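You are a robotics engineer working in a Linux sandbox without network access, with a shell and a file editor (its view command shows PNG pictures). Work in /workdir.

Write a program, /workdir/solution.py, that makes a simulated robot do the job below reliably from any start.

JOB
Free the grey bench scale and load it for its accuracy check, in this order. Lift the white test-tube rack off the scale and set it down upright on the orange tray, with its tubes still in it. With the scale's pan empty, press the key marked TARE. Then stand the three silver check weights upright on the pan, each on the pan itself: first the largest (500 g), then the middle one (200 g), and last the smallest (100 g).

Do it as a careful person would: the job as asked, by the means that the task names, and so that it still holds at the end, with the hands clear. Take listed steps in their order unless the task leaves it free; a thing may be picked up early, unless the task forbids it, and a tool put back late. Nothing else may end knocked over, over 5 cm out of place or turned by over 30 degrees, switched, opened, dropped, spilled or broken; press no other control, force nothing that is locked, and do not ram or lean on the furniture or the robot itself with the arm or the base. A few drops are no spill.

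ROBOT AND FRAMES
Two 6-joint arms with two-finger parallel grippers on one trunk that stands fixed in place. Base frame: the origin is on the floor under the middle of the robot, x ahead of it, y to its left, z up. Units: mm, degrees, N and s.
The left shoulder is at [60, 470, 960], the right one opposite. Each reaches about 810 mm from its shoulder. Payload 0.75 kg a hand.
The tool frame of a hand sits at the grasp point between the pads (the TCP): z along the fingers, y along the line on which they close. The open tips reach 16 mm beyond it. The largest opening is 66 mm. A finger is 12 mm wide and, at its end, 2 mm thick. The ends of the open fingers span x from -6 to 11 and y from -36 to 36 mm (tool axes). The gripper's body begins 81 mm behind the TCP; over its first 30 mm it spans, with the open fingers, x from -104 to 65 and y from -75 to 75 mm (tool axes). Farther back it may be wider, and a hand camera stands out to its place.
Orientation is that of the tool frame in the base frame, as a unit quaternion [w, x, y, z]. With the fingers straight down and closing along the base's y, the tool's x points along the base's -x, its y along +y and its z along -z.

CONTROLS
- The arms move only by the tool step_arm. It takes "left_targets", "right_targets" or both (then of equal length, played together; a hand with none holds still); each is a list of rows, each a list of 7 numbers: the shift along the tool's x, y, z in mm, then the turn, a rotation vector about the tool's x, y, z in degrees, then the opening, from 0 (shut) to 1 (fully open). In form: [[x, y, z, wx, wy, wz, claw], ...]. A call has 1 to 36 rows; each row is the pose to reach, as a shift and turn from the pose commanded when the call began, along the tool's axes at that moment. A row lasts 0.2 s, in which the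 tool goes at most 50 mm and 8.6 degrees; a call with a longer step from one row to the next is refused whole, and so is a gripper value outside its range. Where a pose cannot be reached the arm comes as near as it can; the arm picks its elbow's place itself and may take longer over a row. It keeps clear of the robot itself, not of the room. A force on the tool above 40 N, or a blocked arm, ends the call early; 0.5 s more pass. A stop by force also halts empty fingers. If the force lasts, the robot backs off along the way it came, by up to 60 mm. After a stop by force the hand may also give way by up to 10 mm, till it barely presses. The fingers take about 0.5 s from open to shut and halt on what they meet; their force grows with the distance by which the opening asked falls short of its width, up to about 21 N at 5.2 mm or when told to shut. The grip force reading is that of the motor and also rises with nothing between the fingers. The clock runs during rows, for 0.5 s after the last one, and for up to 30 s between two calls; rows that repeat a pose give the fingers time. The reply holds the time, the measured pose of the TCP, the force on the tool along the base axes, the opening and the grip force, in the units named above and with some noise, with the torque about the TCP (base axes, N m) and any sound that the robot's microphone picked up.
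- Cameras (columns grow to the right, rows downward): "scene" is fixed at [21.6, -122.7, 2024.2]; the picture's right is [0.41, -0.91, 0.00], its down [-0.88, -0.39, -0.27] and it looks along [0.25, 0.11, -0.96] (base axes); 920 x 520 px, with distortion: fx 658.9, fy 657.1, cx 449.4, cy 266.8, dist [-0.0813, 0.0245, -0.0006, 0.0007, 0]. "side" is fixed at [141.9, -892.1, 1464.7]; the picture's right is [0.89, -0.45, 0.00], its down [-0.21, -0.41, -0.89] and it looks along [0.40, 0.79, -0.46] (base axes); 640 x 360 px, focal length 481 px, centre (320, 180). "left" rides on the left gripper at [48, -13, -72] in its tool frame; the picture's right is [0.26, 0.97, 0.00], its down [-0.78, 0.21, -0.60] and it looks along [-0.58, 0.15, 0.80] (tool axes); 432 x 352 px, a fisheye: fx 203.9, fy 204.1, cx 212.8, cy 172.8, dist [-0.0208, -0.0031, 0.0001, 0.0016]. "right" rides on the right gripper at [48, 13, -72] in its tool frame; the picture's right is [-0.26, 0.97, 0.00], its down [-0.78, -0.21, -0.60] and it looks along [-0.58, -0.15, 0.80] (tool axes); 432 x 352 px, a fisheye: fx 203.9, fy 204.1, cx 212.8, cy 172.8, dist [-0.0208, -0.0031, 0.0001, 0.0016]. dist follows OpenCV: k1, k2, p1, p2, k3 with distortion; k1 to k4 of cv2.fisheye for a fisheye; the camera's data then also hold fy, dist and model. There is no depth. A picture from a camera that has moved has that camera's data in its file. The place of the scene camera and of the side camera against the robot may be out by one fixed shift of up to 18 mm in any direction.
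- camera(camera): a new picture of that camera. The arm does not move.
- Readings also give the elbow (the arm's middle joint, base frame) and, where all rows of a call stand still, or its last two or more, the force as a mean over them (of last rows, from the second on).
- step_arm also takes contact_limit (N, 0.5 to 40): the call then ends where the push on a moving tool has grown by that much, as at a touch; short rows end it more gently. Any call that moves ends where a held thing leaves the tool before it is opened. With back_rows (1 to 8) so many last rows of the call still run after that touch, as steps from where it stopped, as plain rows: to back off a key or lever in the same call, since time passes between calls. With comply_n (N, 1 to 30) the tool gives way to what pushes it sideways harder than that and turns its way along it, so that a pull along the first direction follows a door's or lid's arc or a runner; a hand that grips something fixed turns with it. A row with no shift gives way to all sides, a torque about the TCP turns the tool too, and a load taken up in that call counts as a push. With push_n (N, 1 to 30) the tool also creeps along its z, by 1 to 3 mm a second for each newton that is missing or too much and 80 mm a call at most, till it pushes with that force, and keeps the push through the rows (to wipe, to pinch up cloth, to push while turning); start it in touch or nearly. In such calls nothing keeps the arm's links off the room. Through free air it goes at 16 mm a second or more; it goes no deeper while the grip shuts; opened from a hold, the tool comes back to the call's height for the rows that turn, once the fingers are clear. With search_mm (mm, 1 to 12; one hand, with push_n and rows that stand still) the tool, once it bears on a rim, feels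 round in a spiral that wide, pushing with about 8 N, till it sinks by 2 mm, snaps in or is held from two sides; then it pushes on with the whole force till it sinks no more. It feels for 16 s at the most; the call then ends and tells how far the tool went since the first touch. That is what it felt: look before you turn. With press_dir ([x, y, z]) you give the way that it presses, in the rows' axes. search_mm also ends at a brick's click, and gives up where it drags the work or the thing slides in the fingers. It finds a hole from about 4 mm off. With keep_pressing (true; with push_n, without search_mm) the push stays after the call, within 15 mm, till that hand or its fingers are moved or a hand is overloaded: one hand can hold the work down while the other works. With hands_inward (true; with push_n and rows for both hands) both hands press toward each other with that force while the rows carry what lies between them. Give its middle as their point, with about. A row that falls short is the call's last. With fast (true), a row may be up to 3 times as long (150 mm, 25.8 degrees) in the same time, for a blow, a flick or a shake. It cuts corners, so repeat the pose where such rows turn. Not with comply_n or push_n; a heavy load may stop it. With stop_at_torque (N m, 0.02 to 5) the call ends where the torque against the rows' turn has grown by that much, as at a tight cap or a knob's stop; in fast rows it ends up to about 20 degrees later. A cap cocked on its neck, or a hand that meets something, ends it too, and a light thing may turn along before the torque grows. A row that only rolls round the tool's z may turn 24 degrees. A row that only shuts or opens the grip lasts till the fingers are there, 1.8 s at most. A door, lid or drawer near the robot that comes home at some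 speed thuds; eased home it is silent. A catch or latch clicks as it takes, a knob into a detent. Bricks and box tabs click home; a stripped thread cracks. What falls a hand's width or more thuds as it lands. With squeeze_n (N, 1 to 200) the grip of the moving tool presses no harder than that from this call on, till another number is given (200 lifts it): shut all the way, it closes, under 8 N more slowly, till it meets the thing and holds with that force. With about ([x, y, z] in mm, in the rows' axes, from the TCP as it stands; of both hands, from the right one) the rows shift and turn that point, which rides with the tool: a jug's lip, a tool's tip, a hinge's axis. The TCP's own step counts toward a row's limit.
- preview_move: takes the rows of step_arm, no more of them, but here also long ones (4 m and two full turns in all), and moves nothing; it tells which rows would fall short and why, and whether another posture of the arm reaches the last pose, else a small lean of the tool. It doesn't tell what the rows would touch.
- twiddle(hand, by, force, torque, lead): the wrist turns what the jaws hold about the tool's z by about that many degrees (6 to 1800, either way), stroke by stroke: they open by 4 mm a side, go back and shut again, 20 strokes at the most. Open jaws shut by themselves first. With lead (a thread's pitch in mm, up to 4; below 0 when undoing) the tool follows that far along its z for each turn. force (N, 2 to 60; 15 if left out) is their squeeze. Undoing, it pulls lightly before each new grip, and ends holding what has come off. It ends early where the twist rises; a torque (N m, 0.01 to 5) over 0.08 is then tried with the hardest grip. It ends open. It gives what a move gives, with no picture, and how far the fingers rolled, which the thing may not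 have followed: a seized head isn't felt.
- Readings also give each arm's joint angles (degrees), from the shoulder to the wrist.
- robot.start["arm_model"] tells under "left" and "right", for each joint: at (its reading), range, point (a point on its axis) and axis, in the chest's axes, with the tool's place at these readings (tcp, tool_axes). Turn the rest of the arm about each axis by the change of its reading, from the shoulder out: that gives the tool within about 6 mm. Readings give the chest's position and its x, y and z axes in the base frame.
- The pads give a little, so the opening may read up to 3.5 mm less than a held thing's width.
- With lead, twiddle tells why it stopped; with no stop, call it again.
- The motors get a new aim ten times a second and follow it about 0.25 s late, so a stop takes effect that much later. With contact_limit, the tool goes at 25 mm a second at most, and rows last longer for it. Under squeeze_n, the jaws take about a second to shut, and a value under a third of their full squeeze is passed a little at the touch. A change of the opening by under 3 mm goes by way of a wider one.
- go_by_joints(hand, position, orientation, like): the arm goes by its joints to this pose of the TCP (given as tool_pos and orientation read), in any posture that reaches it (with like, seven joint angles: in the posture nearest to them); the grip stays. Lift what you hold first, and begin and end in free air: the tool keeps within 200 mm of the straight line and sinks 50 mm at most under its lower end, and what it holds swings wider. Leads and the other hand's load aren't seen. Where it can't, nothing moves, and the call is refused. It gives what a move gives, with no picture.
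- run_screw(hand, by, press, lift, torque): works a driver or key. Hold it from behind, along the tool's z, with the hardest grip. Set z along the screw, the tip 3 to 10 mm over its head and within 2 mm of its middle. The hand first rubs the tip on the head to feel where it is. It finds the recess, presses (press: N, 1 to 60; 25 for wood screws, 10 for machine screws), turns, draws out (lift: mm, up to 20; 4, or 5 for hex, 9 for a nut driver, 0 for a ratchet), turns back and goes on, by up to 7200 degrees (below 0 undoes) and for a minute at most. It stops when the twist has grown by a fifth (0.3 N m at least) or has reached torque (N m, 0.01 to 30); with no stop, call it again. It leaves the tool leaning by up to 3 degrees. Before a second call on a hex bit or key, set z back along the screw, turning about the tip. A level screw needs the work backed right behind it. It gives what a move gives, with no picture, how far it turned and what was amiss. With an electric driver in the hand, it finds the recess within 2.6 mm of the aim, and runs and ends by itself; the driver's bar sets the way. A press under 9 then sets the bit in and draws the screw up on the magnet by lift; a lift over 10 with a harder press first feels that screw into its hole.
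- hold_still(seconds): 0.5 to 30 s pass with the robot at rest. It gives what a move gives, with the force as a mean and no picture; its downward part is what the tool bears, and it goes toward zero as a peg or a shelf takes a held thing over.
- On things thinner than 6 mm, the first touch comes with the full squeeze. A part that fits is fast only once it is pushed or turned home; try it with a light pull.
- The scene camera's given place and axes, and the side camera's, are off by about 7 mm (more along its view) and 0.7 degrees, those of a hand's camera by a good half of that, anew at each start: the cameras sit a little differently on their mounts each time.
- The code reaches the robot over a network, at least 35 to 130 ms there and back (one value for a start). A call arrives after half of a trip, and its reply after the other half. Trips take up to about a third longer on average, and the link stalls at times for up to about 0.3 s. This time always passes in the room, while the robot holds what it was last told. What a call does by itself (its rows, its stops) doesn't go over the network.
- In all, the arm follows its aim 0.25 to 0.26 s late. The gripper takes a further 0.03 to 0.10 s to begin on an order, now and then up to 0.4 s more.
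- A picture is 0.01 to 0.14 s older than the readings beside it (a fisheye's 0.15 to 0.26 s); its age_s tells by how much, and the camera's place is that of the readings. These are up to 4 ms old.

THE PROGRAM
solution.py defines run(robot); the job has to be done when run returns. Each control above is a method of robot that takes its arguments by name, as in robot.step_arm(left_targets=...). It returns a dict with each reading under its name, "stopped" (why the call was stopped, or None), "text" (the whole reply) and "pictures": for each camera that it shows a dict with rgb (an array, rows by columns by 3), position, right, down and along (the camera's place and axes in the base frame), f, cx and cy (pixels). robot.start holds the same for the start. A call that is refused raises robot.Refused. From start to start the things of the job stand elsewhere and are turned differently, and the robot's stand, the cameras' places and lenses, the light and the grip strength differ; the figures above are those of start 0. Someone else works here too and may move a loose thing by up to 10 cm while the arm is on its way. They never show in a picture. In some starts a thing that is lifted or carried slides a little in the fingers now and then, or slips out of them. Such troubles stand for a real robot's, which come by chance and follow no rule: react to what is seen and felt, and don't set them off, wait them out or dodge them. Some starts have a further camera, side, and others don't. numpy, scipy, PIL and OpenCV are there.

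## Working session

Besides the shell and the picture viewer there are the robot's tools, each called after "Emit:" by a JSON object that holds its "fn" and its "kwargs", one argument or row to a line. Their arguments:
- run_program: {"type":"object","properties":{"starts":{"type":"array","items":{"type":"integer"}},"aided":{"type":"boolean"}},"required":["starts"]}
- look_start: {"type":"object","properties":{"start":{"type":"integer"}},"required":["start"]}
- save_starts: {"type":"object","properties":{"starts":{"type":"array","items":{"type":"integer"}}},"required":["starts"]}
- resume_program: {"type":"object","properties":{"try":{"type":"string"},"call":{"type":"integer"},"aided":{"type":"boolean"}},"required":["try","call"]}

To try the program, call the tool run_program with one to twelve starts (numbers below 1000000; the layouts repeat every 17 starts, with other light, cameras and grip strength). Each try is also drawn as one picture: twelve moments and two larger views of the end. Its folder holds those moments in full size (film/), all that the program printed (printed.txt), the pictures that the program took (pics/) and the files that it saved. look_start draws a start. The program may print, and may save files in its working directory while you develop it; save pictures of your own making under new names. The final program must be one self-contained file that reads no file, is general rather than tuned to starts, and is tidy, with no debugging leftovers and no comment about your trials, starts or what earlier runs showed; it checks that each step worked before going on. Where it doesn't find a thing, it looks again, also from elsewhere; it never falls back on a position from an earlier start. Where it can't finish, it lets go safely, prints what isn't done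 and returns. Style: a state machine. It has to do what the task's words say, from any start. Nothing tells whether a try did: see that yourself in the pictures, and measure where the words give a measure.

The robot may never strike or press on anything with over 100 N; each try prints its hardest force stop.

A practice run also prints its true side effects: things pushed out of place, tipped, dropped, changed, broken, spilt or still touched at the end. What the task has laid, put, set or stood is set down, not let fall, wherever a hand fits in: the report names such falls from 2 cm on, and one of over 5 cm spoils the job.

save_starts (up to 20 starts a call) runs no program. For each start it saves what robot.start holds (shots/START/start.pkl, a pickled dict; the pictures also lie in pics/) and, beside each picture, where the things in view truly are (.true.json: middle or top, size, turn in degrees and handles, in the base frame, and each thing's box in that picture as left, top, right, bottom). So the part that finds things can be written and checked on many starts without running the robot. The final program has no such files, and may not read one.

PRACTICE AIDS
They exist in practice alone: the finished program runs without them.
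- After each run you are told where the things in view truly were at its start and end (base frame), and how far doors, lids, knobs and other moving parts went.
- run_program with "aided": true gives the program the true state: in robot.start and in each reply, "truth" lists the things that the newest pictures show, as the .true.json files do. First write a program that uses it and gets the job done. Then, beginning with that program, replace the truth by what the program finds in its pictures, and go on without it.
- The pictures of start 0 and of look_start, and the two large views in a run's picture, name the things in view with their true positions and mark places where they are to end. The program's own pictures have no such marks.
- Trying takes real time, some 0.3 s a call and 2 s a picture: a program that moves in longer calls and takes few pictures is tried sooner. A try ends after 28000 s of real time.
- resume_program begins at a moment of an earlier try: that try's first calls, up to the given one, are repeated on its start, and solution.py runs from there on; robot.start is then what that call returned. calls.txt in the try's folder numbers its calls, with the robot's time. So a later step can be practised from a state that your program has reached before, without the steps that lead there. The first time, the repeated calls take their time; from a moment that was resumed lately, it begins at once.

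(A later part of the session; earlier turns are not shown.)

```bash
cd /workdir; cat dev/parts/a_base.py dev/parts/b_fingers.py dev/parts/c_rack.py
```

```text
"""Free the bench scale, tare it and load it with its three check weights."""
import contextlib
import itertools
from dataclasses import dataclass

import cv2
import numpy as np
from scipy import ndimage
from scipy.optimize import least_squares
from scipy.spatial.transform import Rotation

# ---------------------------------------------------------------- geometry
# Poses are 4 x 4 matrices; lengths are in mm and angles in degrees.


def pose(rotation=None, position=(0, 0, 0)):
    t = np.eye(4)
    if rotation is not None:
        t[:3, :3] = rotation
    t[:3, 3] = position
    return t


def shift(x, y, z):
    return pose(None, (x, y, z))


def turn(x, y, z):
    """The turn given by a rotation vector."""
    return pose(Rotation.from_rotvec([x, y, z], degrees=True).as_matrix())


def level(x, y, z, yaw):
    return shift(x, y, z) @ turn(0, 0, yaw)


def inverse(t):
    return pose(t[:3, :3].T, -t[:3, :3].T @ t[:3, 3])


def apply(t, points):
    return np.asarray(points, float) @ t[:3, :3].T + t[:3, 3]


def carried(frames, points):
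    """The points as each of an array of poses carries them."""
    flat = points.reshape(-1, 3) @ np.swapaxes(frames[..., :3, :3], -1, -2) + frames[..., None, :3, 3]
    return flat.reshape(frames.shape[:-2] + points.shape)


def moved(frames, shifts):
    """Copies of poses, shifted along the base axes."""
    return frames + np.einsum("...i,ij,k->...jk", shifts, np.eye(3, 4), [0, 0, 0, 1])


def twist(t):
    """A pose as shift and rotation vector."""
    return np.r_[t[:3, 3], Rotation.from_matrix(t[:3, :3]).as_rotvec(degrees=True)]


def untwist(v):
    return shift(*v[:3]) @ turn(*v[3:])


def gap(a, b):
    """Distance and angle between two poses."""
    v = twist(inverse(a) @ b)
    return np.linalg.norm(v[:3]), np.linalg.norm(v[3:])


def yaw_of(t):
    return np.degrees(np.arctan2(t[1, 0], t[0, 0]))


def levelled(t):
    return level(*t[:3, 3], yaw_of(t))


def tilt_of(t):
    return np.degrees(np.arccos(np.clip(t[2, 2], -1, 1)))


def wrap(angle, period=360):
    return (angle + period / 2) % period - period / 2


def unit(v):
    return v / (np.linalg.norm(v, axis=-1, keepdims=True) + 1e-9)


def lattice(*axes):
    """All combinations of the given coordinates, as an array of points."""
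    return np.stack(np.meshgrid(*axes, indexing="ij"), -1).astype(float)


# ---------------------------------------------------------------- pictures


class View:
    """A picture with its lens and the pose of its camera."""

    def __init__(self, picture, camera_pose=None, zoom=1):
        self.fisheye = picture.get("model") == "fisheye"
        self.rgb = cv2.resize(picture["rgb"], None, fx=zoom, fy=zoom, interpolation=cv2.INTER_CUBIC).astype(np.float32)
        self.grey = self.rgb.mean(2)
        self.focal = zoom * np.array([picture["f"], picture.get("fy", picture["f"])])
        self.centre = zoom * np.array([picture["cx"], picture["cy"]]) + (zoom - 1) / 2
        self.dist = np.array(picture.get("dist", [0.0] * 5), float)
        axes = np.array([picture["right"], picture["down"], picture["along"]]).T
        stated = pose(Rotation.from_matrix(axes).as_matrix(), picture["position"])
        self.pose = stated if camera_pose is None else camera_pose
        self.clear = np.ones(self.grey.shape, np.float32)
        if self.fisheye:
            rows, cols = np.indices(self.grey.shape)
            self.clear[np.hypot(cols - self.centre[0], rows - self.centre[1]) > self.focal[0]] = 0

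    def lens(self, points):
        """Pixels of points given in the camera's own frame."""
        xy, z, k = points[..., :2], points[..., 2:], self.dist
        if self.fisheye:
            r = np.linalg.norm(xy, axis=-1, keepdims=True) + 1e-9
            a = np.minimum(np.arctan2(r, z), 1.5)
            s = a * a
            xy = xy / r * a * (1 + s * (k[0] + s * (k[1] + s * (k[2] + s * k[3]))))
        else:
            xy = np.clip(xy / np.maximum(z, 1e-3), -1.6, 1.6)
            s = (xy * xy).sum(-1, keepdims=True)
            cross = 2 * xy.prod(-1, keepdims=True)
            xy = (xy * (1 + s * (k[0] + s * (k[1] + s * k[4])))
                  + cross * k[[2, 3]] + (s + 2 * xy * xy) * k[[3, 2]])
        return xy * self.focal + self.centre

    def pixels(self, points, frame=None):
        """Pixels of points given in the base frame, or in the frame of a thing."""
        to_camera = inverse(self.pose) if frame is None else inverse(self.pose) @ frame
        return self.lens(apply(to_camera, points))

    def sample(self, image, pixels):
        """Values of an image at pixels; zero outside it."""
        flat = pixels.reshape(-1, 2).astype(np.float32)
        padded = np.resize(flat, (len(flat) // 1024 + 1, 1024, 2))
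        values = cv2.remap(image, padded, None, cv2.INTER_LINEAR)
        return values.reshape(-1, *image.shape[2:])[:len(flat)].reshape(pixels.shape[:-1] + image.shape[2:])

    def hide(self, points, frame=None, margin=2):
        """Marks what lies behind a convex thing as out of view."""
        hull = cv2.convexHull(self.pixels(points, frame).reshape(-1, 2).round().astype(np.int32))
        cv2.fillConvexPoly(self.clear, hull, 0)
        cv2.polylines(self.clear, [hull], True, 0, 2 * margin + 1)

    def shows(self, pixels):
        return self.sample(self.clear, pixels) > 0.99


LEVEL = [10, 10, 0.1, 0.01, 0.01, 3]  # the spread of a pose whose height is known and which stands level


def fit_pose(residuals, start, sigma):
    """The pose near start with the least residuals; sigma holds the spread of its six parts."""
    sigma = np.array(sigma, float)

    def cost(v):
        return np.r_[residuals(start @ untwist(v * sigma)), v]

    return start @ untwist(least_squares(cost, np.zeros(6), loss="soft_l1", max_nfev=15).x * sigma)


def normals(view, frame, points, tangents):
    """Unit normals, in the picture, of lines that pass through points."""
    along = unit(view.pixels(points + tangents, frame) - view.pixels(points, frame))
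    return along[..., ::-1] * [1, -1]


class Edges:
    """The edges in an image, for matching an outline: an array of line pieces, each given by its two ends.

    Where the edges are signed, the brighter side lies to the left of each piece."""

    def __init__(self, view, image, faint, signed=True):
        self.view, self.power = view, 1 if signed else 2
        dx, dy = (ndimage.gaussian_filter(image, 0.7, order=order) / faint for order in ((0, 1), (1, 0)))
        steep = np.hypot(dx, dy) + 1e-6
        sharp = np.maximum(steep - 0.9 * cv2.GaussianBlur(steep, (0, 0), 2.5), 0)  # soft shadows drop out
        field = ((dx + 1j * dy) / steep) ** self.power * sharp / (sharp + 1)
        self.field = cv2.GaussianBlur(np.dstack([field.real, field.imag]).astype(np.float32), (0, 0), 0.7)

    def project(self, pieces):
        """Middles, unit normals and lengths of line pieces in the picture."""
        ends = self.view.pixels(pieces)
        along = ends[..., 1, :] - ends[..., 0, :]
        return ends.mean(-2), unit(along)[..., ::-1] * [1, -1], np.linalg.norm(along, axis=-1)

    def response(self, pixels, normal):
        wanted = (normal @ [1, 1j]) ** self.power
        field = self.view.sample(self.field, pixels)
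        return field[..., 0] * wanted.real + field[..., 1] * wanted.imag

    def match(self, pieces):
        """How well outlines agree with the edges, up to 1, and the share of each that is in view."""
        pixels, normal, length = self.project(pieces)
        seen = length * self.view.shows(pixels)
        return (self.response(pixels, normal) * seen).sum(-1) / (seen.sum(-1) + 5), seen.sum(-1) / length.sum(-1)

    def refine(self, outline, start, sigma, reaches):
        """The pose near start in which an outline, given as a function of the pose, lies best on the edges."""
        frame = start
        for reach in reaches:
            pieces = apply(inverse(frame), outline(frame))
            pixels, normal, length = self.project(apply(frame, pieces))
            offsets = np.linspace(-1, 1, 33)[:, None]
            tries = pixels + reach * offsets[..., None] * normal
            response = self.response(tries, normal)
            best = (response * (1 - 0.25 * offsets ** 2)).argmax(0), np.arange(len(pixels))
            weight = 3 * np.maximum(response[best], 0) * self.view.shows(tries).all(0) * np.sqrt(np.minimum(length / 6, 1))
            frame = fit_pose(lambda t: ((self.project(apply(t, pieces))[0] - tries[best]) * normal).sum(1) * weight,
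                             start, sigma)
        return frame


def polygon(corners, step):
    """The outline through corners and back to the first, in pieces no longer than step."""
    corners = np.array(corners, float)
    points = np.concatenate([np.linspace(a, b, int(np.ceil(np.linalg.norm(b - a) / step)), endpoint=False)
                             for a, b in zip(corners, np.roll(corners, -1, 0))])
    return np.stack([points, np.roll(points, -1, 0)], 1)


def rectangle(x0, x1, y0, y1, z, step):
    """The outline of a bright rectangle."""
    return polygon([(x0, y0, z), (x1, y0, z), (x1, y1, z), (x0, y1, z)], step)


def flattened(view, image, plane, half, step):
    """An image as it lies on a plane: its values, which of them are in view, and their places on the plane."""
    places = lattice(*[np.arange(-h, h + 0.1, step) for h in half], [0])[:, :, 0]
    pixels = view.pixels(places, plane)
    return view.sample(image, pixels), view.shows(pixels), places


def best_stamp(flat, places, stamp, yaws):
    """The score and pose on the plane at which a pattern, given as a function of x and y, best fits a flat image."""
    step = places[1, 0, 0] - places[0, 0, 0]
    patch = lattice(*[np.arange(-int(200 / step), int(200 / step) + 1) * step] * 2, [0])[:, :, 0]
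    found = []
    for yaw in yaws:
        kernel = stamp(*np.abs(apply(turn(0, 0, -yaw), patch)[..., :2]).transpose(2, 0, 1)).astype(np.float32)
        scores = cv2.filter2D(flat.astype(np.float32), -1, kernel / np.abs(kernel).sum(), borderType=cv2.BORDER_CONSTANT)
        found.append((scores.max(), level(*places.reshape(-1, 3)[scores.argmax()], yaw)))
    return max(found, key=lambda f: f[0])


# ---------------------------------------------------------------- the fingers in a hand's picture

FULL_OPENING = 66.0
TIP = np.array([3.9, 0.0, 15.5])  # between the finger ends, in the tool frame


def finger_section(behind, opening):
    """Corners of the finger on the +y side, so far behind its end: inner back, inner front, outer front, outer back."""
    back, front = -0.75 - 0.347 * behind, 8.66 + 0.208 * behind
    inner, outer = opening / 2 + 0.091 * behind, opening / 2 + 1.5 + 0.411 * behind
    z = TIP[2] - behind
    return np.array([[back, inner, z], [front, inner, z], [front, outer, z], [back, outer, z]])


def mask_fingers(view, tool, opening):
    """Marks what the fingers hide as out of view."""
    sections = np.array([finger_section(behind, opening) for behind in (0, 15, 30, 42, 55, 70, 85)])
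    sections[4:, 1:3, 0] += 9  # the knuckle
    for side, k in itertools.product((1, -1), range(len(sections) - 1)):
        view.hide(sections[k:k + 2] * [1, side, 1], tool)


def finger_outline(opening):
    """Points on the outline of both fingers as the hand's camera sees it, and the lines' directions."""
    root, end, far = (finger_section(behind, opening) for behind in (0, 2, 40))
    edges = [(end[0], far[0], 10), (end[2], far[2] * 0.7 + end[2] * 0.3, 8),
             (root[0] + [2, 0, 0], root[1] - [3, 0, 0], 5)]
    points = np.concatenate([np.linspace(a, b, n) for a, b, n in edges])
    tangents = np.concatenate([np.tile(unit(b - a), (n, 1)) for a, b, n in edges])
    return np.r_[points, points * [1, -1, 1]], np.r_[tangents, tangents * [1, -1, 1]]


def calibrate_mount(picture, stated, opening):
    """The camera's pose in the tool frame, found from the fingers' outline, and the share of it that was seen."""
    view = View(picture, stated)
    root = ndimage.gaussian_filter(np.sqrt(view.grey), 0.7)
    points, tangents = finger_outline(opening)
    cores = np.c_[np.full(len(points), 2.5), np.sign(points[:, 1]) * (opening / 2 + 5), np.full(len(points), -8)]
    normal = normals(view, np.eye(4), points, tangents)
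    normal *= np.sign(((view.pixels(points) - view.pixels(cores)) * normal).sum(1))[:, None]

    def edge(pixels):
        rise = view.sample(root, pixels + 0.8 * normal) - view.sample(root, pixels - 0.8 * normal)
        return rise * (view.sample(root, pixels - 2.5 * normal) < 11)

    steps = lattice(*[np.arange(-12, 12.1)] * 3).reshape(-1, 3)
    scores = np.clip(edge(view.pixels(points + steps[:, None])), -1, 2).mean(1) - 0.0005 * (steps ** 2).sum(1)
    tool = shift(*steps[scores.argmax()])
    for reach in (3, 2):
        tries = view.pixels(points, tool) + np.arange(-reach, reach + 0.1, 0.2)[:, None, None] * normal
        rise = edge(tries)
        found, weight = tries[rise.argmax(0), np.arange(len(points))], np.clip(rise.max(0) / 2, 0, 1) ** 2
        tool = fit_pose(lambda t: ((view.pixels(points, t) - found) * normal).sum(1) * weight / 0.3,
                        tool, [4, 4, 4, 0.2, 0.2, 0.2])
    return inverse(tool) @ stated, np.mean(edge(view.pixels(points, tool)) > 1)


# ---------------------------------------------------------------- the rack
# Its frame lies in the middle of the top deck, with y along its length.

RACK_PITCH = np.array([20.8, 19.83])
RACK_CELLS = np.array([6, 12])
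RACK_HALF = RACK_PITCH * RACK_CELLS / 2
RACK_HEIGHT = 70.0


def deck_bars(margin=0):
    """Middles and directions of the bar pieces between the crossings of the top deck."""
    middles, tangents = [], []
    for axis in (0, 1):
        lines = [np.arange(-n / 2 - margin, n / 2 + margin + 0.1) for n in RACK_CELLS]
        lines[axis] = lines[axis][:-1] + 0.5
        xy = lattice(*lines).reshape(-1, 2) * RACK_PITCH
        middles.append(np.c_[xy, np.zeros(len(xy))])
        tangents.append(np.tile(np.eye(3)[axis], (len(xy), 1)))
    return np.concatenate(middles), np.concatenate(tangents)


def find_bars(view, rack, middles, tangents, reach):
    """Looks across each bar piece for a bright line: gives its place, its contrast and if it is in view."""
    across = np.cross(tangents, [0, 0, 1])
    offsets = np.arange(-reach - 4, reach + 4.1, 0.25)
    points = (middles[:, None, None] + across[:, None, None] * offsets[:, None, None]
              + tangents[:, None, None] * np.linspace(-6, 6, 7)[:, None])
    pixels = view.pixels(points, rack)
    profile = ndimage.gaussian_filter1d(view.sample(view.grey, pixels).mean(2), 2, axis=1)
    ridge = profile[:, 16:-16] - np.maximum(profile[:, 2:-30], profile[:, 30:-2])
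    best = ridge.argmax(1)
    contrast = ridge.max(1) * (best > 0) * (best < ridge.shape[1] - 1)
    width = np.abs(((pixels[:, -1, 3] - pixels[:, 0, 3]) * normals(view, rack, middles, tangents)).sum(1))
    seen = view.shows(pixels[:, 12:-12:4]).all((1, 2)) & (width / np.ptp(offsets) > 0.3)
    return middles + across * offsets[16 + best, None], contrast, seen


def align_deck(view, start, sigma, reaches):
    """Refines a pose of the rack on the bars of its top deck."""
    rack, (middles, tangents) = start, deck_bars()
    for reach in reaches:
        found, contrast, seen = find_bars(view, rack, middles, tangents, reach)
        weight = np.clip(contrast / 20, 0, 1) * seen / 0.4
        pixels, normal = view.pixels(found, rack), normals(view, rack, found, tangents)
        rack = fit_pose(lambda t: ((view.pixels(middles, t) - pixels) * normal).sum(1) * weight, start, sigma)
    return rack


def deck_ridges(view, rack, half):
    """Points of bright lines in the plane of the top deck: those along y, and those along x."""
    plane = lattice(np.arange(-half[0], half[0]), np.arange(-half[1], half[1]), [0])[:, :, 0]
    pixels = view.pixels(plane, rack)
    flat = view.sample(view.grey, pixels)
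    seen = ndimage.minimum_filter(view.shows(pixels), 9, mode="constant")
    for axis in (0, 1):
        smooth = ndimage.gaussian_filter(flat, np.roll([0.7, 2.5], axis))
        ridge = (smooth - np.maximum(np.roll(smooth, 4, axis), np.roll(smooth, -4, axis))) * seen
        crest = (ridge == ndimage.maximum_filter1d(ridge, 7, axis)) & (ridge > 5)
        crest &= np.indices(crest.shape)[1 - axis] % 4 == 0
        yield plane[crest], np.minimum(ridge[crest], 30)


def lock_on_grid(view, rack, lean, rise):
    """Poses near a guess in which the bright lines repeat best with the pitch of the deck, each after its score."""
    eye = apply(inverse(rack), view.pose[:3, 3])
    leans = np.linspace(-lean, lean, 2 * int(lean / 1.5) + 1)
    turns = Rotation.from_rotvec(lattice(leans, leans, leans).reshape(-1, 3), degrees=True).as_matrix()
    heights = eye[2] + np.arange(-rise, rise + 1, 3.0)
    waves = []
    for axis, (points, weight) in enumerate(deck_ridges(view, rack, RACK_HALF + 25)):
        rays = np.einsum("tij,pj->tip", turns, points - eye)
        slope = (-2 * np.pi / RACK_PITCH[axis] * rays[:, axis] / rays[:, 2]).astype(np.float32)
        waves.append(np.stack([np.cos(slope * np.float32(h)) @ weight + 1j * (np.sin(slope * np.float32(h)) @ weight)
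                               for h in heights], 1))
    power = (np.abs(waves[0]) * np.abs(waves[1])).reshape(*[len(leans)] * 3, -1)
    peaks = np.flatnonzero(power == ndimage.maximum_filter(power, 3))
    for peak in peaks[np.argsort(-power.flat[peaks])[:3]]:
        t, h = divmod(peak, len(heights))
        xy = np.array([-np.angle(wave[t, h]) for wave in waves]) / (2 * np.pi) * RACK_PITCH
        xy += np.round((eye[:2] - xy) / RACK_PITCH) * RACK_PITCH
        yield power.flat[peak], rack @ shift(*eye) @ pose(turns[t].T) @ shift(*-xy, -heights[h])


def count_cells(view, rack, reach):
    """Moves a pose by whole cells till its outline is the deck's; gives its score and the pose."""
    middles, tangents = deck_bars(reach + 1)
    _, contrast, seen = find_bars(view, rack, middles, tangents, 1.5)
    evidence = (np.clip(contrast / 16, 0, 1) - 0.4) * seen
    steps = lattice(*[np.arange(-reach, reach + 1)] * 2).reshape(-1, 2) * RACK_PITCH
    scores = (np.abs(middles[None, :, :2] - steps[:, None]) < RACK_HALF + 1).all(2) @ evidence
    return scores.max(), rack @ shift(*steps[scores.argmax()], 0)


def deck_evidence(view, rack):
    """The share of the deck's bars in view that show where a pose has them."""
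    _, contrast, seen = find_bars(view, rack, *deck_bars(), 1.2)
    return (np.clip(contrast / 12, 0, 1) * seen).sum() / (seen.sum() + 3)


def deck_candidates(view, guesses, lean, rise):
    locks = sorted((lock for guess in guesses for lock in lock_on_grid(view, guess, lean, rise)), key=lambda lock: -lock[0])
    return [align_deck(view, rack, [10, 10, 10, 3, 3, 3], [4, 2.5]) for _, rack in locks[:3 + len(guesses) // 10]]


def locate_rack(view, guesses, lean, rise):
    """The pose of the rack in a hand's picture, some degrees and cells off one of some guesses, or None."""
    found = [count_cells(view, rack, 6) for rack in deck_candidates(view, guesses, lean, rise)]
    score, rack = max(found, key=lambda f: f[0])
    rack = align_deck(view, rack, [10, 10, 10, 3, 3, 3], [3, 2])
    return rack if score > 15 and deck_evidence(view, rack) > 0.55 else None


def search_rack(view, guess):
    """The pose of a rack that may have dropped, swung and tilted far from a guess, or None."""
    swings = itertools.product(range(-36, 37, 12), range(-24, 25, 12), (-10, 0, 10))
    return locate_rack(view, [guess @ turn(0, 0, yaw) @ turn(tilt, 0, 0) @ turn(0, roll, 0) for yaw, tilt, roll in swings], 6, 57)


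def track_rack(view, guess, tool):
    """The pose of the rack whose end at the tool is within half a cell of a guess, or None."""
    end = (inverse(guess) @ tool)[:3, 3] * [1, 1, 0]
    found = [align_deck(view, guess, [3, 3, 3, 1, 1, 1], [5, 3, 2])]
    for rack in deck_candidates(view, [guess], 7.5, 12):
        cells = np.round((apply(inverse(rack) @ guess, end) - end)[:2] / RACK_PITCH)
        found.append(rack @ shift(*cells * RACK_PITCH, 0))
    evidence = np.array([deck_evidence(view, rack) for rack in found])
    evidence[0] += 0.1
    return found[evidence.argmax()] if evidence.max() > 0.58 else None


def rack_stamp(x, y):
    on_bar = np.maximum(np.cos(2 * np.pi * x / RACK_PITCH[0]), np.cos(2 * np.pi * y / RACK_PITCH[1])) > 0.8
    outside = np.maximum(x - RACK_HALF[0], y - RACK_HALF[1])
    return np.select([outside < 2, outside < 24], [on_bar - 0.4, -0.1 * on_bar])


def sight_rack(view, planes, half):
    """The pose of a rack seen from afar, with its deck on one of some level planes, or None."""
    lines = np.clip(cv2.morphologyEx(view.grey, cv2.MORPH_TOPHAT, np.ones((7, 7))), 0, 40)
    found = []
    for plane in planes:
        flat, seen, places = flattened(view, lines, plane, half, 2.5)
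        score, place = best_stamp(flat * seen, places, rack_stamp, np.arange(-90, 90, 2))
        found.append((score, plane @ place))
    score, rack = count_cells(view, align_deck(view, max(found, key=lambda f: f[0])[1], LEVEL, [3, 2]), 2)
    return levelled(align_deck(view, rack, LEVEL, [2])) if score > 25 else None
```

```bash
cd /workdir; cat dev/parts/d_arm.py dev/parts/e_hand.py dev/parts/m_plan.py dev/parts/n_room.py
```

```text
# ---------------------------------------------------------------- the arms
# Joints: waist, shoulder, elbow, forearm roll, wrist pitch, hand roll, all counted as on the right arm.

UPPER_ARM = np.array([60.0, 0.0, 300.0])
FOREARM = 300.0
HAND_LENGTH = 200.0
JOINT_RANGE = np.array([[-175, 175], [-104, 70], [2, 178], [-175, 175], [-105, 126], [-175, 175]])
JOINT_FRICTION = np.array([0.2, 0.9, 0.55, 0.15, 0.25, 0.2])  # how far a moving joint trails its command
JOINT_SAG = np.array([0.0, 1.0, 0.3, 0.0, 0.0, 0.0])


def about(axis, angles):
    """Rotation matrices about a coordinate axis, for an array of angles."""
    c, s = np.cos(np.radians(angles)), np.sin(np.radians(angles))
    i, j = (axis + 1) % 3, (axis + 2) % 3
    r = np.zeros(np.shape(angles) + (3, 3))
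    r[..., axis, axis], r[..., i, i], r[..., j, j], r[..., j, i], r[..., i, j] = 1, c, c, s, -s
    return r


def forward(shoulder, q):
    """Tool poses, elbows and wrists for an array of joint angles."""
    upper = about(2, q[..., 0]) @ about(1, q[..., 1])
    fore = upper @ about(1, q[..., 2])
    elbow = shoulder + upper @ UPPER_ARM
    wrist = elbow + FOREARM * fore[..., 2]
    tool = np.tile(np.eye(4), q.shape[:-1] + (1, 1))
    tool[..., :3, :3] = fore @ about(2, q[..., 3]) @ about(1, q[..., 4]) @ about(2, q[..., 5])
    tool[..., :3, 3] = wrist + HAND_LENGTH * tool[..., :3, 2]
    return tool, elbow, wrist


def backward(shoulder, tool):
    """Joint angles, with the elbow up and the wrist bent forward, for an array of tool poses; NaN out of reach."""
    wrist = tool[..., :3, 3] - HAND_LENGTH * tool[..., :3, 2] - shoulder
    out, span, upper = np.hypot(wrist[..., 0], wrist[..., 1]), np.linalg.norm(wrist, axis=-1), np.linalg.norm(UPPER_ARM)
    slope = np.arctan2(out, wrist[..., 2])
    with np.errstate(invalid="ignore"):
        lift = slope - np.arccos((upper ** 2 + span ** 2 - FOREARM ** 2) / (2 * upper * span))
        drop = slope + np.arccos((FOREARM ** 2 + span ** 2 - upper ** 2) / (2 * FOREARM * span))
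    waist, lift = np.arctan2(wrist[..., 1], wrist[..., 0]), lift - np.arctan2(UPPER_ARM[0], UPPER_ARM[2])
    m = np.swapaxes(about(2, np.degrees(waist)) @ about(1, np.degrees(drop)), -1, -2) @ tool[..., :3, :3]
    return np.degrees(np.stack([waist, lift, drop - lift, np.arctan2(m[..., 1, 2], m[..., 0, 2]),
                                np.arccos(np.clip(m[..., 2, 2], -1, 1)), np.arctan2(m[..., 2, 1], -m[..., 2, 0])], -1))


def reading_pose(reply, name):
    w, x, y, z = reply[name + "_orientation"]
    return pose(Rotation.from_quat([x, y, z, w]).as_matrix(), reply[name + "_tool_pos"])


class Trouble(Exception):
    """A step did not work."""


class Link:
    """The robot, the newest readings that it gave, and the sounds that it has heard."""

    def __init__(self, robot):
        self.robot, self.readings, self.sounds = robot, robot.start, ""

    def step(self, name, rows):
        """Plays rows on one arm; tells why they were stopped, if they were."""
        try:
            self.readings = self.robot.step_arm(**{name + "_targets": rows})
        except self.robot.Refused as refusal:
            raise Trouble(f"a move of the {name} hand was refused: {refusal}") from refusal
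        self.sounds += str(self.readings.get("heard") or "")
        return self.readings["stopped"]

    def picture(self, camera):
        return self.robot.camera(camera=camera)["pictures"][camera]


@dataclass
class Load:
    """What a hand holds."""

    name: str
    block: tuple  # two corners of the block that it fills
    held: np.ndarray  # its pose in the tool frame
    refuge: np.ndarray  # a pose in which it can be put down if all else fails


class Hand:
    """One arm with its gripper and camera. Its poses are the readings, corrected by what it has seen."""

    def __init__(self, link, name):
        self.link, self.name = link, name
        start = link.robot.start
        self.base = np.add(start["chest position"], start["arm_model"][name]["point"][1])
        self.shoulder = self.base  # where the arm stands as the scene camera has it
        self.bias = np.zeros(6)  # true joint angles less their readings
        self.sightings = {}
        self.glance = None  # the joints at the last picture
        self.load = None
        self.opening = FULL_OPENING  # how far the fingers were last opened
        self.aim, self.claw, self.sag = self.joints, 1.0, JOINT_SAG
        self.stated_mount = inverse(reading_pose(start, name)) @ View(start["pictures"][name]).pose
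        self.mount, self.mount_quality = calibrate_mount(start["pictures"][name], self.stated_mount, self.width)

    @property
    def joints(self):
        mirror = np.array([-1, 1, 1, -1, 1, -1]) if self.name == "left" else 1
        coarse = np.delete(self.link.readings[self.name + "_joint angles"], 2) * mirror
        fine = backward(self.base, reading_pose(self.link.readings, self.name))
        return fine if np.abs(fine - coarse).max() < 2 else coarse

    @property
    def width(self):
        return self.link.readings[self.name + "_grip_width"]

    @property
    def tool(self):
        return forward(self.shoulder, self.joints + self.bias)[0]

    def points(self):
        """Points all over the hand and its load, in the tool frame."""
        points = hand_points(self.width)
        return np.r_[points, apply(self.load.held, block_points(*self.load.block, 35))] if self.load else points

    def solve(self, tool):
        """The joint readings at which the tool is at a pose."""
        return backward(self.shoulder, tool) - self.bias

    def send(self, aims, claws):
        """Plays joint aims as rows."""
        while len(aims):
            steps = inverse(forward(self.base, self.aim)[0]) @ forward(self.base, np.array(aims[:36]))[0]
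            rows = [[*map(float, twist(step)), float(claw)] for step, claw in zip(steps, claws)]
            rows = list(itertools.takewhile(lambda row: np.linalg.norm(row[3:6]) < 160, rows))
            stopped = self.link.step(self.name, rows)
            self.aim, self.claw = aims[len(rows) - 1], rows[-1][6]
            aims, claws = aims[len(rows):], claws[len(rows):]
            if stopped or np.abs(self.joints - self.aim).max() > 6:
                self.aim = self.joints - self.sag
                raise Trouble(f"the {self.name} hand {stopped or 'fell short'}")

    def follow(self, tools, speed):
        """Moves through tool poses at so many mm a second, leading each joint by its friction and sag."""
        path = np.vstack([self.joints, self.solve(tools)])
        if np.isnan(path).any():
            raise Trouble(f"the {self.name} hand cannot reach that far")
        trail = path[0] - self.aim
        self.sag = np.clip(self.sag, trail - 1.3 * JOINT_FRICTION, trail + 1.3 * JOINT_FRICTION)
        low, high = np.minimum(trail, self.sag - JOINT_FRICTION), np.maximum(trail, self.sag + JOINT_FRICTION)
        lengths = [max(distance, 6.5 * angle) + 1e-6 for distance, angle in map(gap, [self.tool, *tools], tools)]
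        way = np.r_[0, np.cumsum(lengths)]
        phase = np.linspace(0, 1, int(way[-1] * 1.5 / (0.2 * speed)) + 2)
        eased = way[-1] * phase ** 2 * (3 - 2 * phase)
        path = np.stack([np.interp(eased, way, column) for column in path.T], 1)
        aims = []
        for last, q in zip(path, path[1:]):
            trail = np.clip(trail - 1.2 * (q - last), low, high)
            aims.append(np.clip(q - trail, *(JOINT_RANGE + [1, -1]).T))
        self.send(aims + aims[-1:], [self.claw] * len(path))

    def move(self, goal, speed=100):
        """Moves straight to a pose."""
        here = self.tool
        step = twist(inverse(here) @ goal)
        count = int(max(np.linalg.norm(step[:3]) / 10, np.linalg.norm(step[3:]) / 3)) + 1
        self.follow(np.array([here @ untwist(step * k / count) for k in range(1, count + 1)]), speed)

    def settle(self, goal, tolerance=1.0, speed=60):
        """Moves to a pose and corrects what the soft joints leave over."""
        for _ in range(6):
            self.move(goal, speed)
            distance, angle = gap(self.tool, goal)
            if distance < tolerance and angle < tolerance:
                break

    def grip(self, opening, rows=3):
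        """Opens or shuts the fingers to so many mm."""
        self.opening = opening or self.opening
        if self.claw == opening / FULL_OPENING:
            return
        claws = np.linspace(self.claw, opening / FULL_OPENING, rows + 1)[1:]
        self.send([self.aim] * (rows + 2), [*claws, claws[-1], claws[-1]])

    def feel(self, direction, reach):
        """Creeps along a direction till the hand stays behind; tells whether it did within reach."""
        for _ in range(int(reach / 3)):
            before = self.tool
            self.move(shift(*3 * np.array(direction)) @ before, 20)
            if (self.tool - before)[:3, 3] @ direction < 1.2:
                return True
        return False

    def look(self, zoom=1):
        picture = self.link.picture(self.name)
        if self.mount_quality < 0.95 and self.claw > 0.5:
            mount, quality = calibrate_mount(picture, self.stated_mount, self.width)
            if quality > self.mount_quality:
                self.mount, self.mount_quality = mount, quality
        self.glance = self.joints
        view = View(picture, self.tool @ self.mount, zoom)
        mask_fingers(view, self.tool, self.width)
        return view

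    def learn(self, name, seen, known, spread):
        """Corrects the readings from a thing in the last picture whose pose is known to a spread; gives its pose after that."""
        relative = inverse(forward(self.shoulder, self.glance + self.bias)[0]) @ seen
        sightings = self.sightings | {name: (self.glance, relative, inverse(known), np.array(spread))}

        def misfit(v):
            shoulder = self.base + [*v[6:], 0]
            errors = [twist(reference @ forward(shoulder, joints + v[:6])[0] @ thing) / sigma
                      for joints, thing, reference, sigma in sightings.values()]
            astray = forward(self.base, self.glance + v[:6])[0] - forward(self.base, self.glance)[0]
            return np.concatenate(errors + [v / [1.5, 0.8, 0.8, 3, 2.5, 4, 15, 15], astray[:3, 3] / 7])

        fit = least_squares(misfit, np.r_[self.bias, (self.shoulder - self.base)[:2]], loss="soft_l1", f_scale=2)
        if np.abs(fit.fun).max() > 12:
            raise Trouble(f"what the {self.name} hand sees does not agree with its readings")
        self.sightings, self.bias, self.shoulder = sightings, fit.x[:6], self.base + [*fit.x[6:], 0]
        return forward(self.shoulder, self.glance + self.bias)[0] @ relative


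# ---------------------------------------------------------------- planning
# In a stance the fingers lean from straight down toward a heading; their closing line is level, but for a cant.

DOWN = pose(np.diag([-1.0, 1.0, -1.0]))
HAND_BLOCKS = [((-22, -75, -111), (22, 75, -81)), ((-104, -24, -135), (-22, 24, -81)),
               ((30, -28, -95), (65, 28, -62)), ((-35, -40, -225), (35, 40, -111))]
FINGER_BLOCK = (-25, -58, -81), (25, 58, 15)


def stance(position, heading, lean, cant=0):
    """Tool poses for arrays of positions, headings and leans."""
    rotation = about(2, heading) @ about(0, cant) @ about(1, -np.asarray(lean, float)) @ DOWN[:3, :3]
    tool = np.tile(np.eye(4), np.broadcast_shapes(rotation.shape[:-2], np.shape(position)[:-1]) + (1, 1))
    tool[..., :3, :3], tool[..., :3, 3] = rotation, position
    return tool


def block_points(low, high, spacing=28):
    """Points all over a block."""
    return lattice(*[np.linspace(a, b, int((b - a) / spacing) + 2) for a, b in zip(low, high)]).reshape(-1, 3)


def block_planes(frame, low, high):
    """The faces of a block, as rows that give a point's distance outside each."""
    return np.c_[np.r_[np.eye(3), -np.eye(3)], np.r_[np.negative(high), low]] @ inverse(frame)


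def hand_points(opening):
    finger = np.concatenate([finger_section(behind, opening) for behind in (0, 18, 36, 54, 72)])
    return np.concatenate([finger, finger * [1, -1, 1]] + [block_points(*block) for block in HAND_BLOCKS])


def strain(hand, tools):
    """How awkward tool poses are for an arm: over 1000 at its limits, and infinite beyond them."""
    q = hand.solve(tools)
    _, elbow, wrist = forward(hand.shoulder, q)
    span = np.linalg.norm(wrist - hand.shoulder, axis=-1)
    corners = np.array([[-104, 0, -135, 1], [65, 0, -95, 1], [0, 75, -111, 1], [0, -75, -111, 1], [0, 0, 15, 1]])
    corners = np.einsum("...ij,pj->...pi", tools[..., :3, :], corners)
    forearm, offset = unit(elbow - wrist)[..., None, :], corners - wrist[..., None, :]
    off_arm = np.linalg.norm(offset - forearm * np.maximum((offset * forearm).sum(-1, keepdims=True), 0), axis=-1)
    off_base = np.linalg.norm((corners - hand.shoulder)[..., :2], axis=-1)
    leeway = np.minimum(q - JOINT_RANGE[:, 0], JOINT_RANGE[:, 1] - q).min(-1)
    easy = (leeway > 4) & (span < 599) & (q[..., 4] > 15) & (off_arm.min(-1) > 55) & (off_base.min(-1) > 115)
    cost = (np.maximum(span - 525, 0) / 30) ** 2 + (np.maximum(230 - span, 0) / 30) ** 2
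    cost += (q[..., 3] / 70) ** 2 + (q[..., 5] / 130) ** 2 + 1000 * ~easy
    return np.where(leeway > -2, cost, np.inf)


def crowding(hand, tools, points, solids, margin):
    """How near the arm and points that ride with the tool come to solids: a cost and the least distance."""
    _, elbow, wrist = forward(hand.shoulder, np.nan_to_num(hand.solve(tools)))
    links = np.concatenate([np.linspace(wrist, elbow, 11, axis=-2), np.linspace(elbow, hand.shoulder, 8, axis=-2)[..., 1:4, :]], -2)
    aside = 22 * unit(np.cross(wrist - hand.shoulder, [0, 0, 1]))[..., None, :]
    world = np.concatenate([points @ np.swapaxes(tools[..., :3, :3], -1, -2) + tools[..., None, :3, 3],
                            links + aside - [0, 0, 32], links - aside - [0, 0, 32]], -2)
    cost, least = np.zeros(tools.shape[:-2]), np.full(tools.shape[:-2], np.inf)
    for planes in solids:
        distance = (world @ planes[:, :3].T + planes[:, 3]).max(-1)
        cost = cost + 10 * (np.maximum(1 - distance / margin, 0) ** 4).sum(-1)
        least = np.minimum(least, distance.min(-1))
    return cost, least


def rate(hand, ways, points, solids, margin=25):
    """The cost of each of several ways, given as rows of tool poses."""
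    cost = strain(hand, ways).max(-1)
    able = cost < 1000
    if able.any():
        near, least = crowding(hand, ways[able], points, solids, margin)
        cost[able] += near.max(-1) + 1000 * (least.min(-1) < 2)
    return cost


def polar(hand, tool):
    """A tool pose as distance and bearing from the shoulder, height, heading off that bearing, lean and cant."""
    x, y, z = tool[:3, 3] - hand.shoulder * [1, 1, 0]
    bearing, heading, cant = np.degrees([np.arctan2(y, x), np.arctan2(-tool[0, 1], tool[1, 1]), np.arcsin(tool[2, 1])])
    fingers = about(0, -cant) @ about(2, -heading) @ tool[:3, 2]
    lean = np.degrees(np.arctan2(fingers[0], -fingers[2]))
    return np.array([np.hypot(x, y), bearing, z, wrap(heading - bearing), lean, cant])


def from_polar(hand, values):
    radius, bearing, z, heading, lean, cant = np.moveaxis(values, -1, 0)
    position = np.stack([radius * np.cos(np.radians(bearing)), radius * np.sin(np.radians(bearing)), z], -1)
    return stance(position + hand.shoulder * [1, 1, 0], heading + bearing, lean, cant)


def route(hand, goal, solids, brink):
    """Tool poses along a free way to a goal: up and back as far as need be, across, and down again.

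    A load is kept low, and beyond the x of a brink where that can be done."""
    points, margin = hand.points(), 28 if hand.load else 50
    first, last = polar(hand, hand.tool), polar(hand, goal)
    ways = []
    least_leans = [-90] if hand.load or min(first[4], last[4]) > 0 else [-90, 5]
    for rise, lean, *pulls in itertools.product((-40, 0, 20, 45, 90, 150), least_leans, (0, 50, 130), (0, 50, 130)):
        stops = np.array([first, first, last, last])
        stops[1:3, 0] -= pulls
        stops[1:3, 2] = np.maximum(stops[1:3, 2], max(first[2], last[2]) + rise)
        stops[1:3, 4] = np.maximum(stops[1:3, 4], lean)
        ways.append(np.concatenate([np.linspace(a, b, n + 1)[1:] for a, b, n in zip(stops, stops[1:], (5, 20, 5))]))
    ways = from_polar(hand, np.array(ways))
    length = np.linalg.norm(np.diff(ways[..., :3, 3], axis=1), axis=-1).sum(1)
    length += np.linalg.norm(ways[:, 0, :3, 3] - hand.tool[:3, 3], axis=-1)
    near, least = crowding(hand, ways, points, solids, margin)
    allowed = min(2, crowding(hand, np.array([hand.tool, goal]), points, solids, margin)[1].min() - 2)
    cost = length / 150 + near.mean(1) + (0.5 if hand.load else 0.1) * strain(hand, ways).mean(1)
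    if hand.load:
        cost += np.maximum(brink + 30 - ways[..., 0, 3], 0).mean(1) / 10 + ways[..., 2, 3].max(1) / 40
    cost[least.min(1) < allowed] = np.inf
    if np.isinf(cost.min()):
        raise Trouble(f"no free way for the {hand.name} hand")
    return ways[cost.argmin()]


# ---------------------------------------------------------------- what is known of the bench

BENCH = 850.0
BENCH_DEPTH = 392.0
PAN_TOP = 961.0
PAN_HALF = np.array([105.0, 140.0])
TRAY_HALF = np.array([103.2, 154.2])
TRAY_RIM = 869.0
TRAY_FLOOR = 853.0
KEY = shift(-181, -69, -57) @ turn(0, -35, 0)  # the face of the TARE key in the frame of the pan
SCALE_BLOCK = (-200, -147, BENCH - PAN_TOP), (122, 147, -14)
RACK_BLOCK = (-64, -123, -RACK_HEIGHT), (64, 123, 0)
TUBES_BLOCK = RACK_BLOCK[0], (64, 123, 55)  # the rack with its tubes
WEIGHTS = {"large": (37.0, 69.0), "middle": (27.0, 51.0), "small": (21.0, 40.0)}  # diameter and height


def weight_block(size):
    diameter, height = WEIGHTS[size]
    return (-diameter / 2, -diameter / 2, 0), (diameter / 2, diameter / 2, height)


def lying(size, yaw):
    """The pose of a weight on its side, with its knob toward a yaw and the middle of its body over the origin."""
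    diameter, height = WEIGHTS[size]
    return level(0, 0, diameter / 2, yaw) @ turn(0, 90, 0) @ shift(0, 0, -0.4 * height)


def stands(weight):
    return tilt_of(weight) < 45


def at_rest(weight):
    """A weight's pose with its axis set plumb or level."""
    if stands(weight):
        return shift(*weight[:3, 3])
    return level(*weight[:3, 3], yaw_of(weight @ turn(0, -90, 0))) @ turn(0, 90, 0)


def turned_about(size, weight, yaws):
    """Poses of a lying weight as it is turned about its middle."""
    middle = apply(weight, [0, 0, 0.4 * WEIGHTS[size][1]])
    return np.array([level(*middle, yaw) @ shift(*-middle) @ weight for yaw in yaws])


class Room:
    """The poses of the things as last seen; None or missing where they are not known."""

    def __init__(self):
        self.pan = self.tray = self.rack = None
        self.weights = {}
        self.front = None  # x of the bench's front edge

    def solids(self, without=()):
        """Everything that a hand has to keep off, as convex solids."""
        origin = (0, 0, 0)
        if self.front is None:
            return [block_planes(shift(0, 0, 1090), origin, origin)[2:3], block_planes(shift(520, 0, 0), origin, origin)[3:4]]
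        back = shift(self.front + BENCH_DEPTH, 0, BENCH)
        slope = block_planes(self.pan @ KEY, origin, origin)[2]
        named = {"bench": block_planes(back, origin, origin)[2:3],
                 "frame": block_planes(back, origin, origin)[3:4],
                 "switch box": block_planes(back, (-30, -2000, 250), (50, 2000, 342)),
                 "scale": np.vstack([block_planes(self.pan, *SCALE_BLOCK), slope]),
                 "pan": block_planes(self.pan, (*-PAN_HALF, -30), (*PAN_HALF, 0))}
        if self.tray is not None:
            named["tray"] = block_planes(self.tray, (*-TRAY_HALF, -50), (*TRAY_HALF, 0))
        if self.rack is not None:
            named["rack"] = block_planes(self.rack, *TUBES_BLOCK)
        named.update({size: block_planes(place, *weight_block(size)) for size, place in self.weights.items()})
        return [planes for name, planes in named.items() if name not in without]

    def bench_points(self, step):
        """Points all over the bench on both sides of the scale, but for those under the scale and the tray."""
        points = lattice(self.front + np.arange(0, BENCH_DEPTH, step), self.pan[1, 3] + np.arange(-620, 620, step), [BENCH])
        points = points.reshape(-1, 3)
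        for frame, (low, high) in ((self.pan, SCALE_BLOCK), (self.tray, (-TRAY_HALF, TRAY_HALF))):
            local = apply(inverse(frame), points)[:, :2]
            points = points[((local < np.add(low[:2], -8)) | (local > np.add(high[:2], 8))).any(1)]
        return points

    def pan_points(self, step):
        return apply(self.pan, lattice(*[np.arange(-half, half, step) for half in PAN_HALF], [0]).reshape(-1, 3))

    def beds(self):
        """The two poses in which the rack stands in the middle of the tray."""
        return [self.tray @ level(0, 0, TRAY_FLOOR + RACK_HEIGHT - TRAY_RIM, yaw) for yaw in (0, 180)]

    def rack_on_tray(self):
        if self.rack is None or self.tray is None:
            return False
        corners = apply(inverse(self.beds()[0]) @ self.rack, lattice([-1, 1], [-1, 1], [0]) * [*RACK_HALF, 0])
        return bool((np.abs(corners) < [*TRAY_HALF - 10, 12]).all())

    def on_pan(self, size):
        """Whether a weight stands upright on the pan."""
        if size not in self.weights or not stands(self.weights[size]):
            return False
        foot = (inverse(self.pan) @ self.weights[size])[:3, 3]
        return bool((np.abs(foot) < [*PAN_HALF - WEIGHTS[size][0] / 2, 10]).all())
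```

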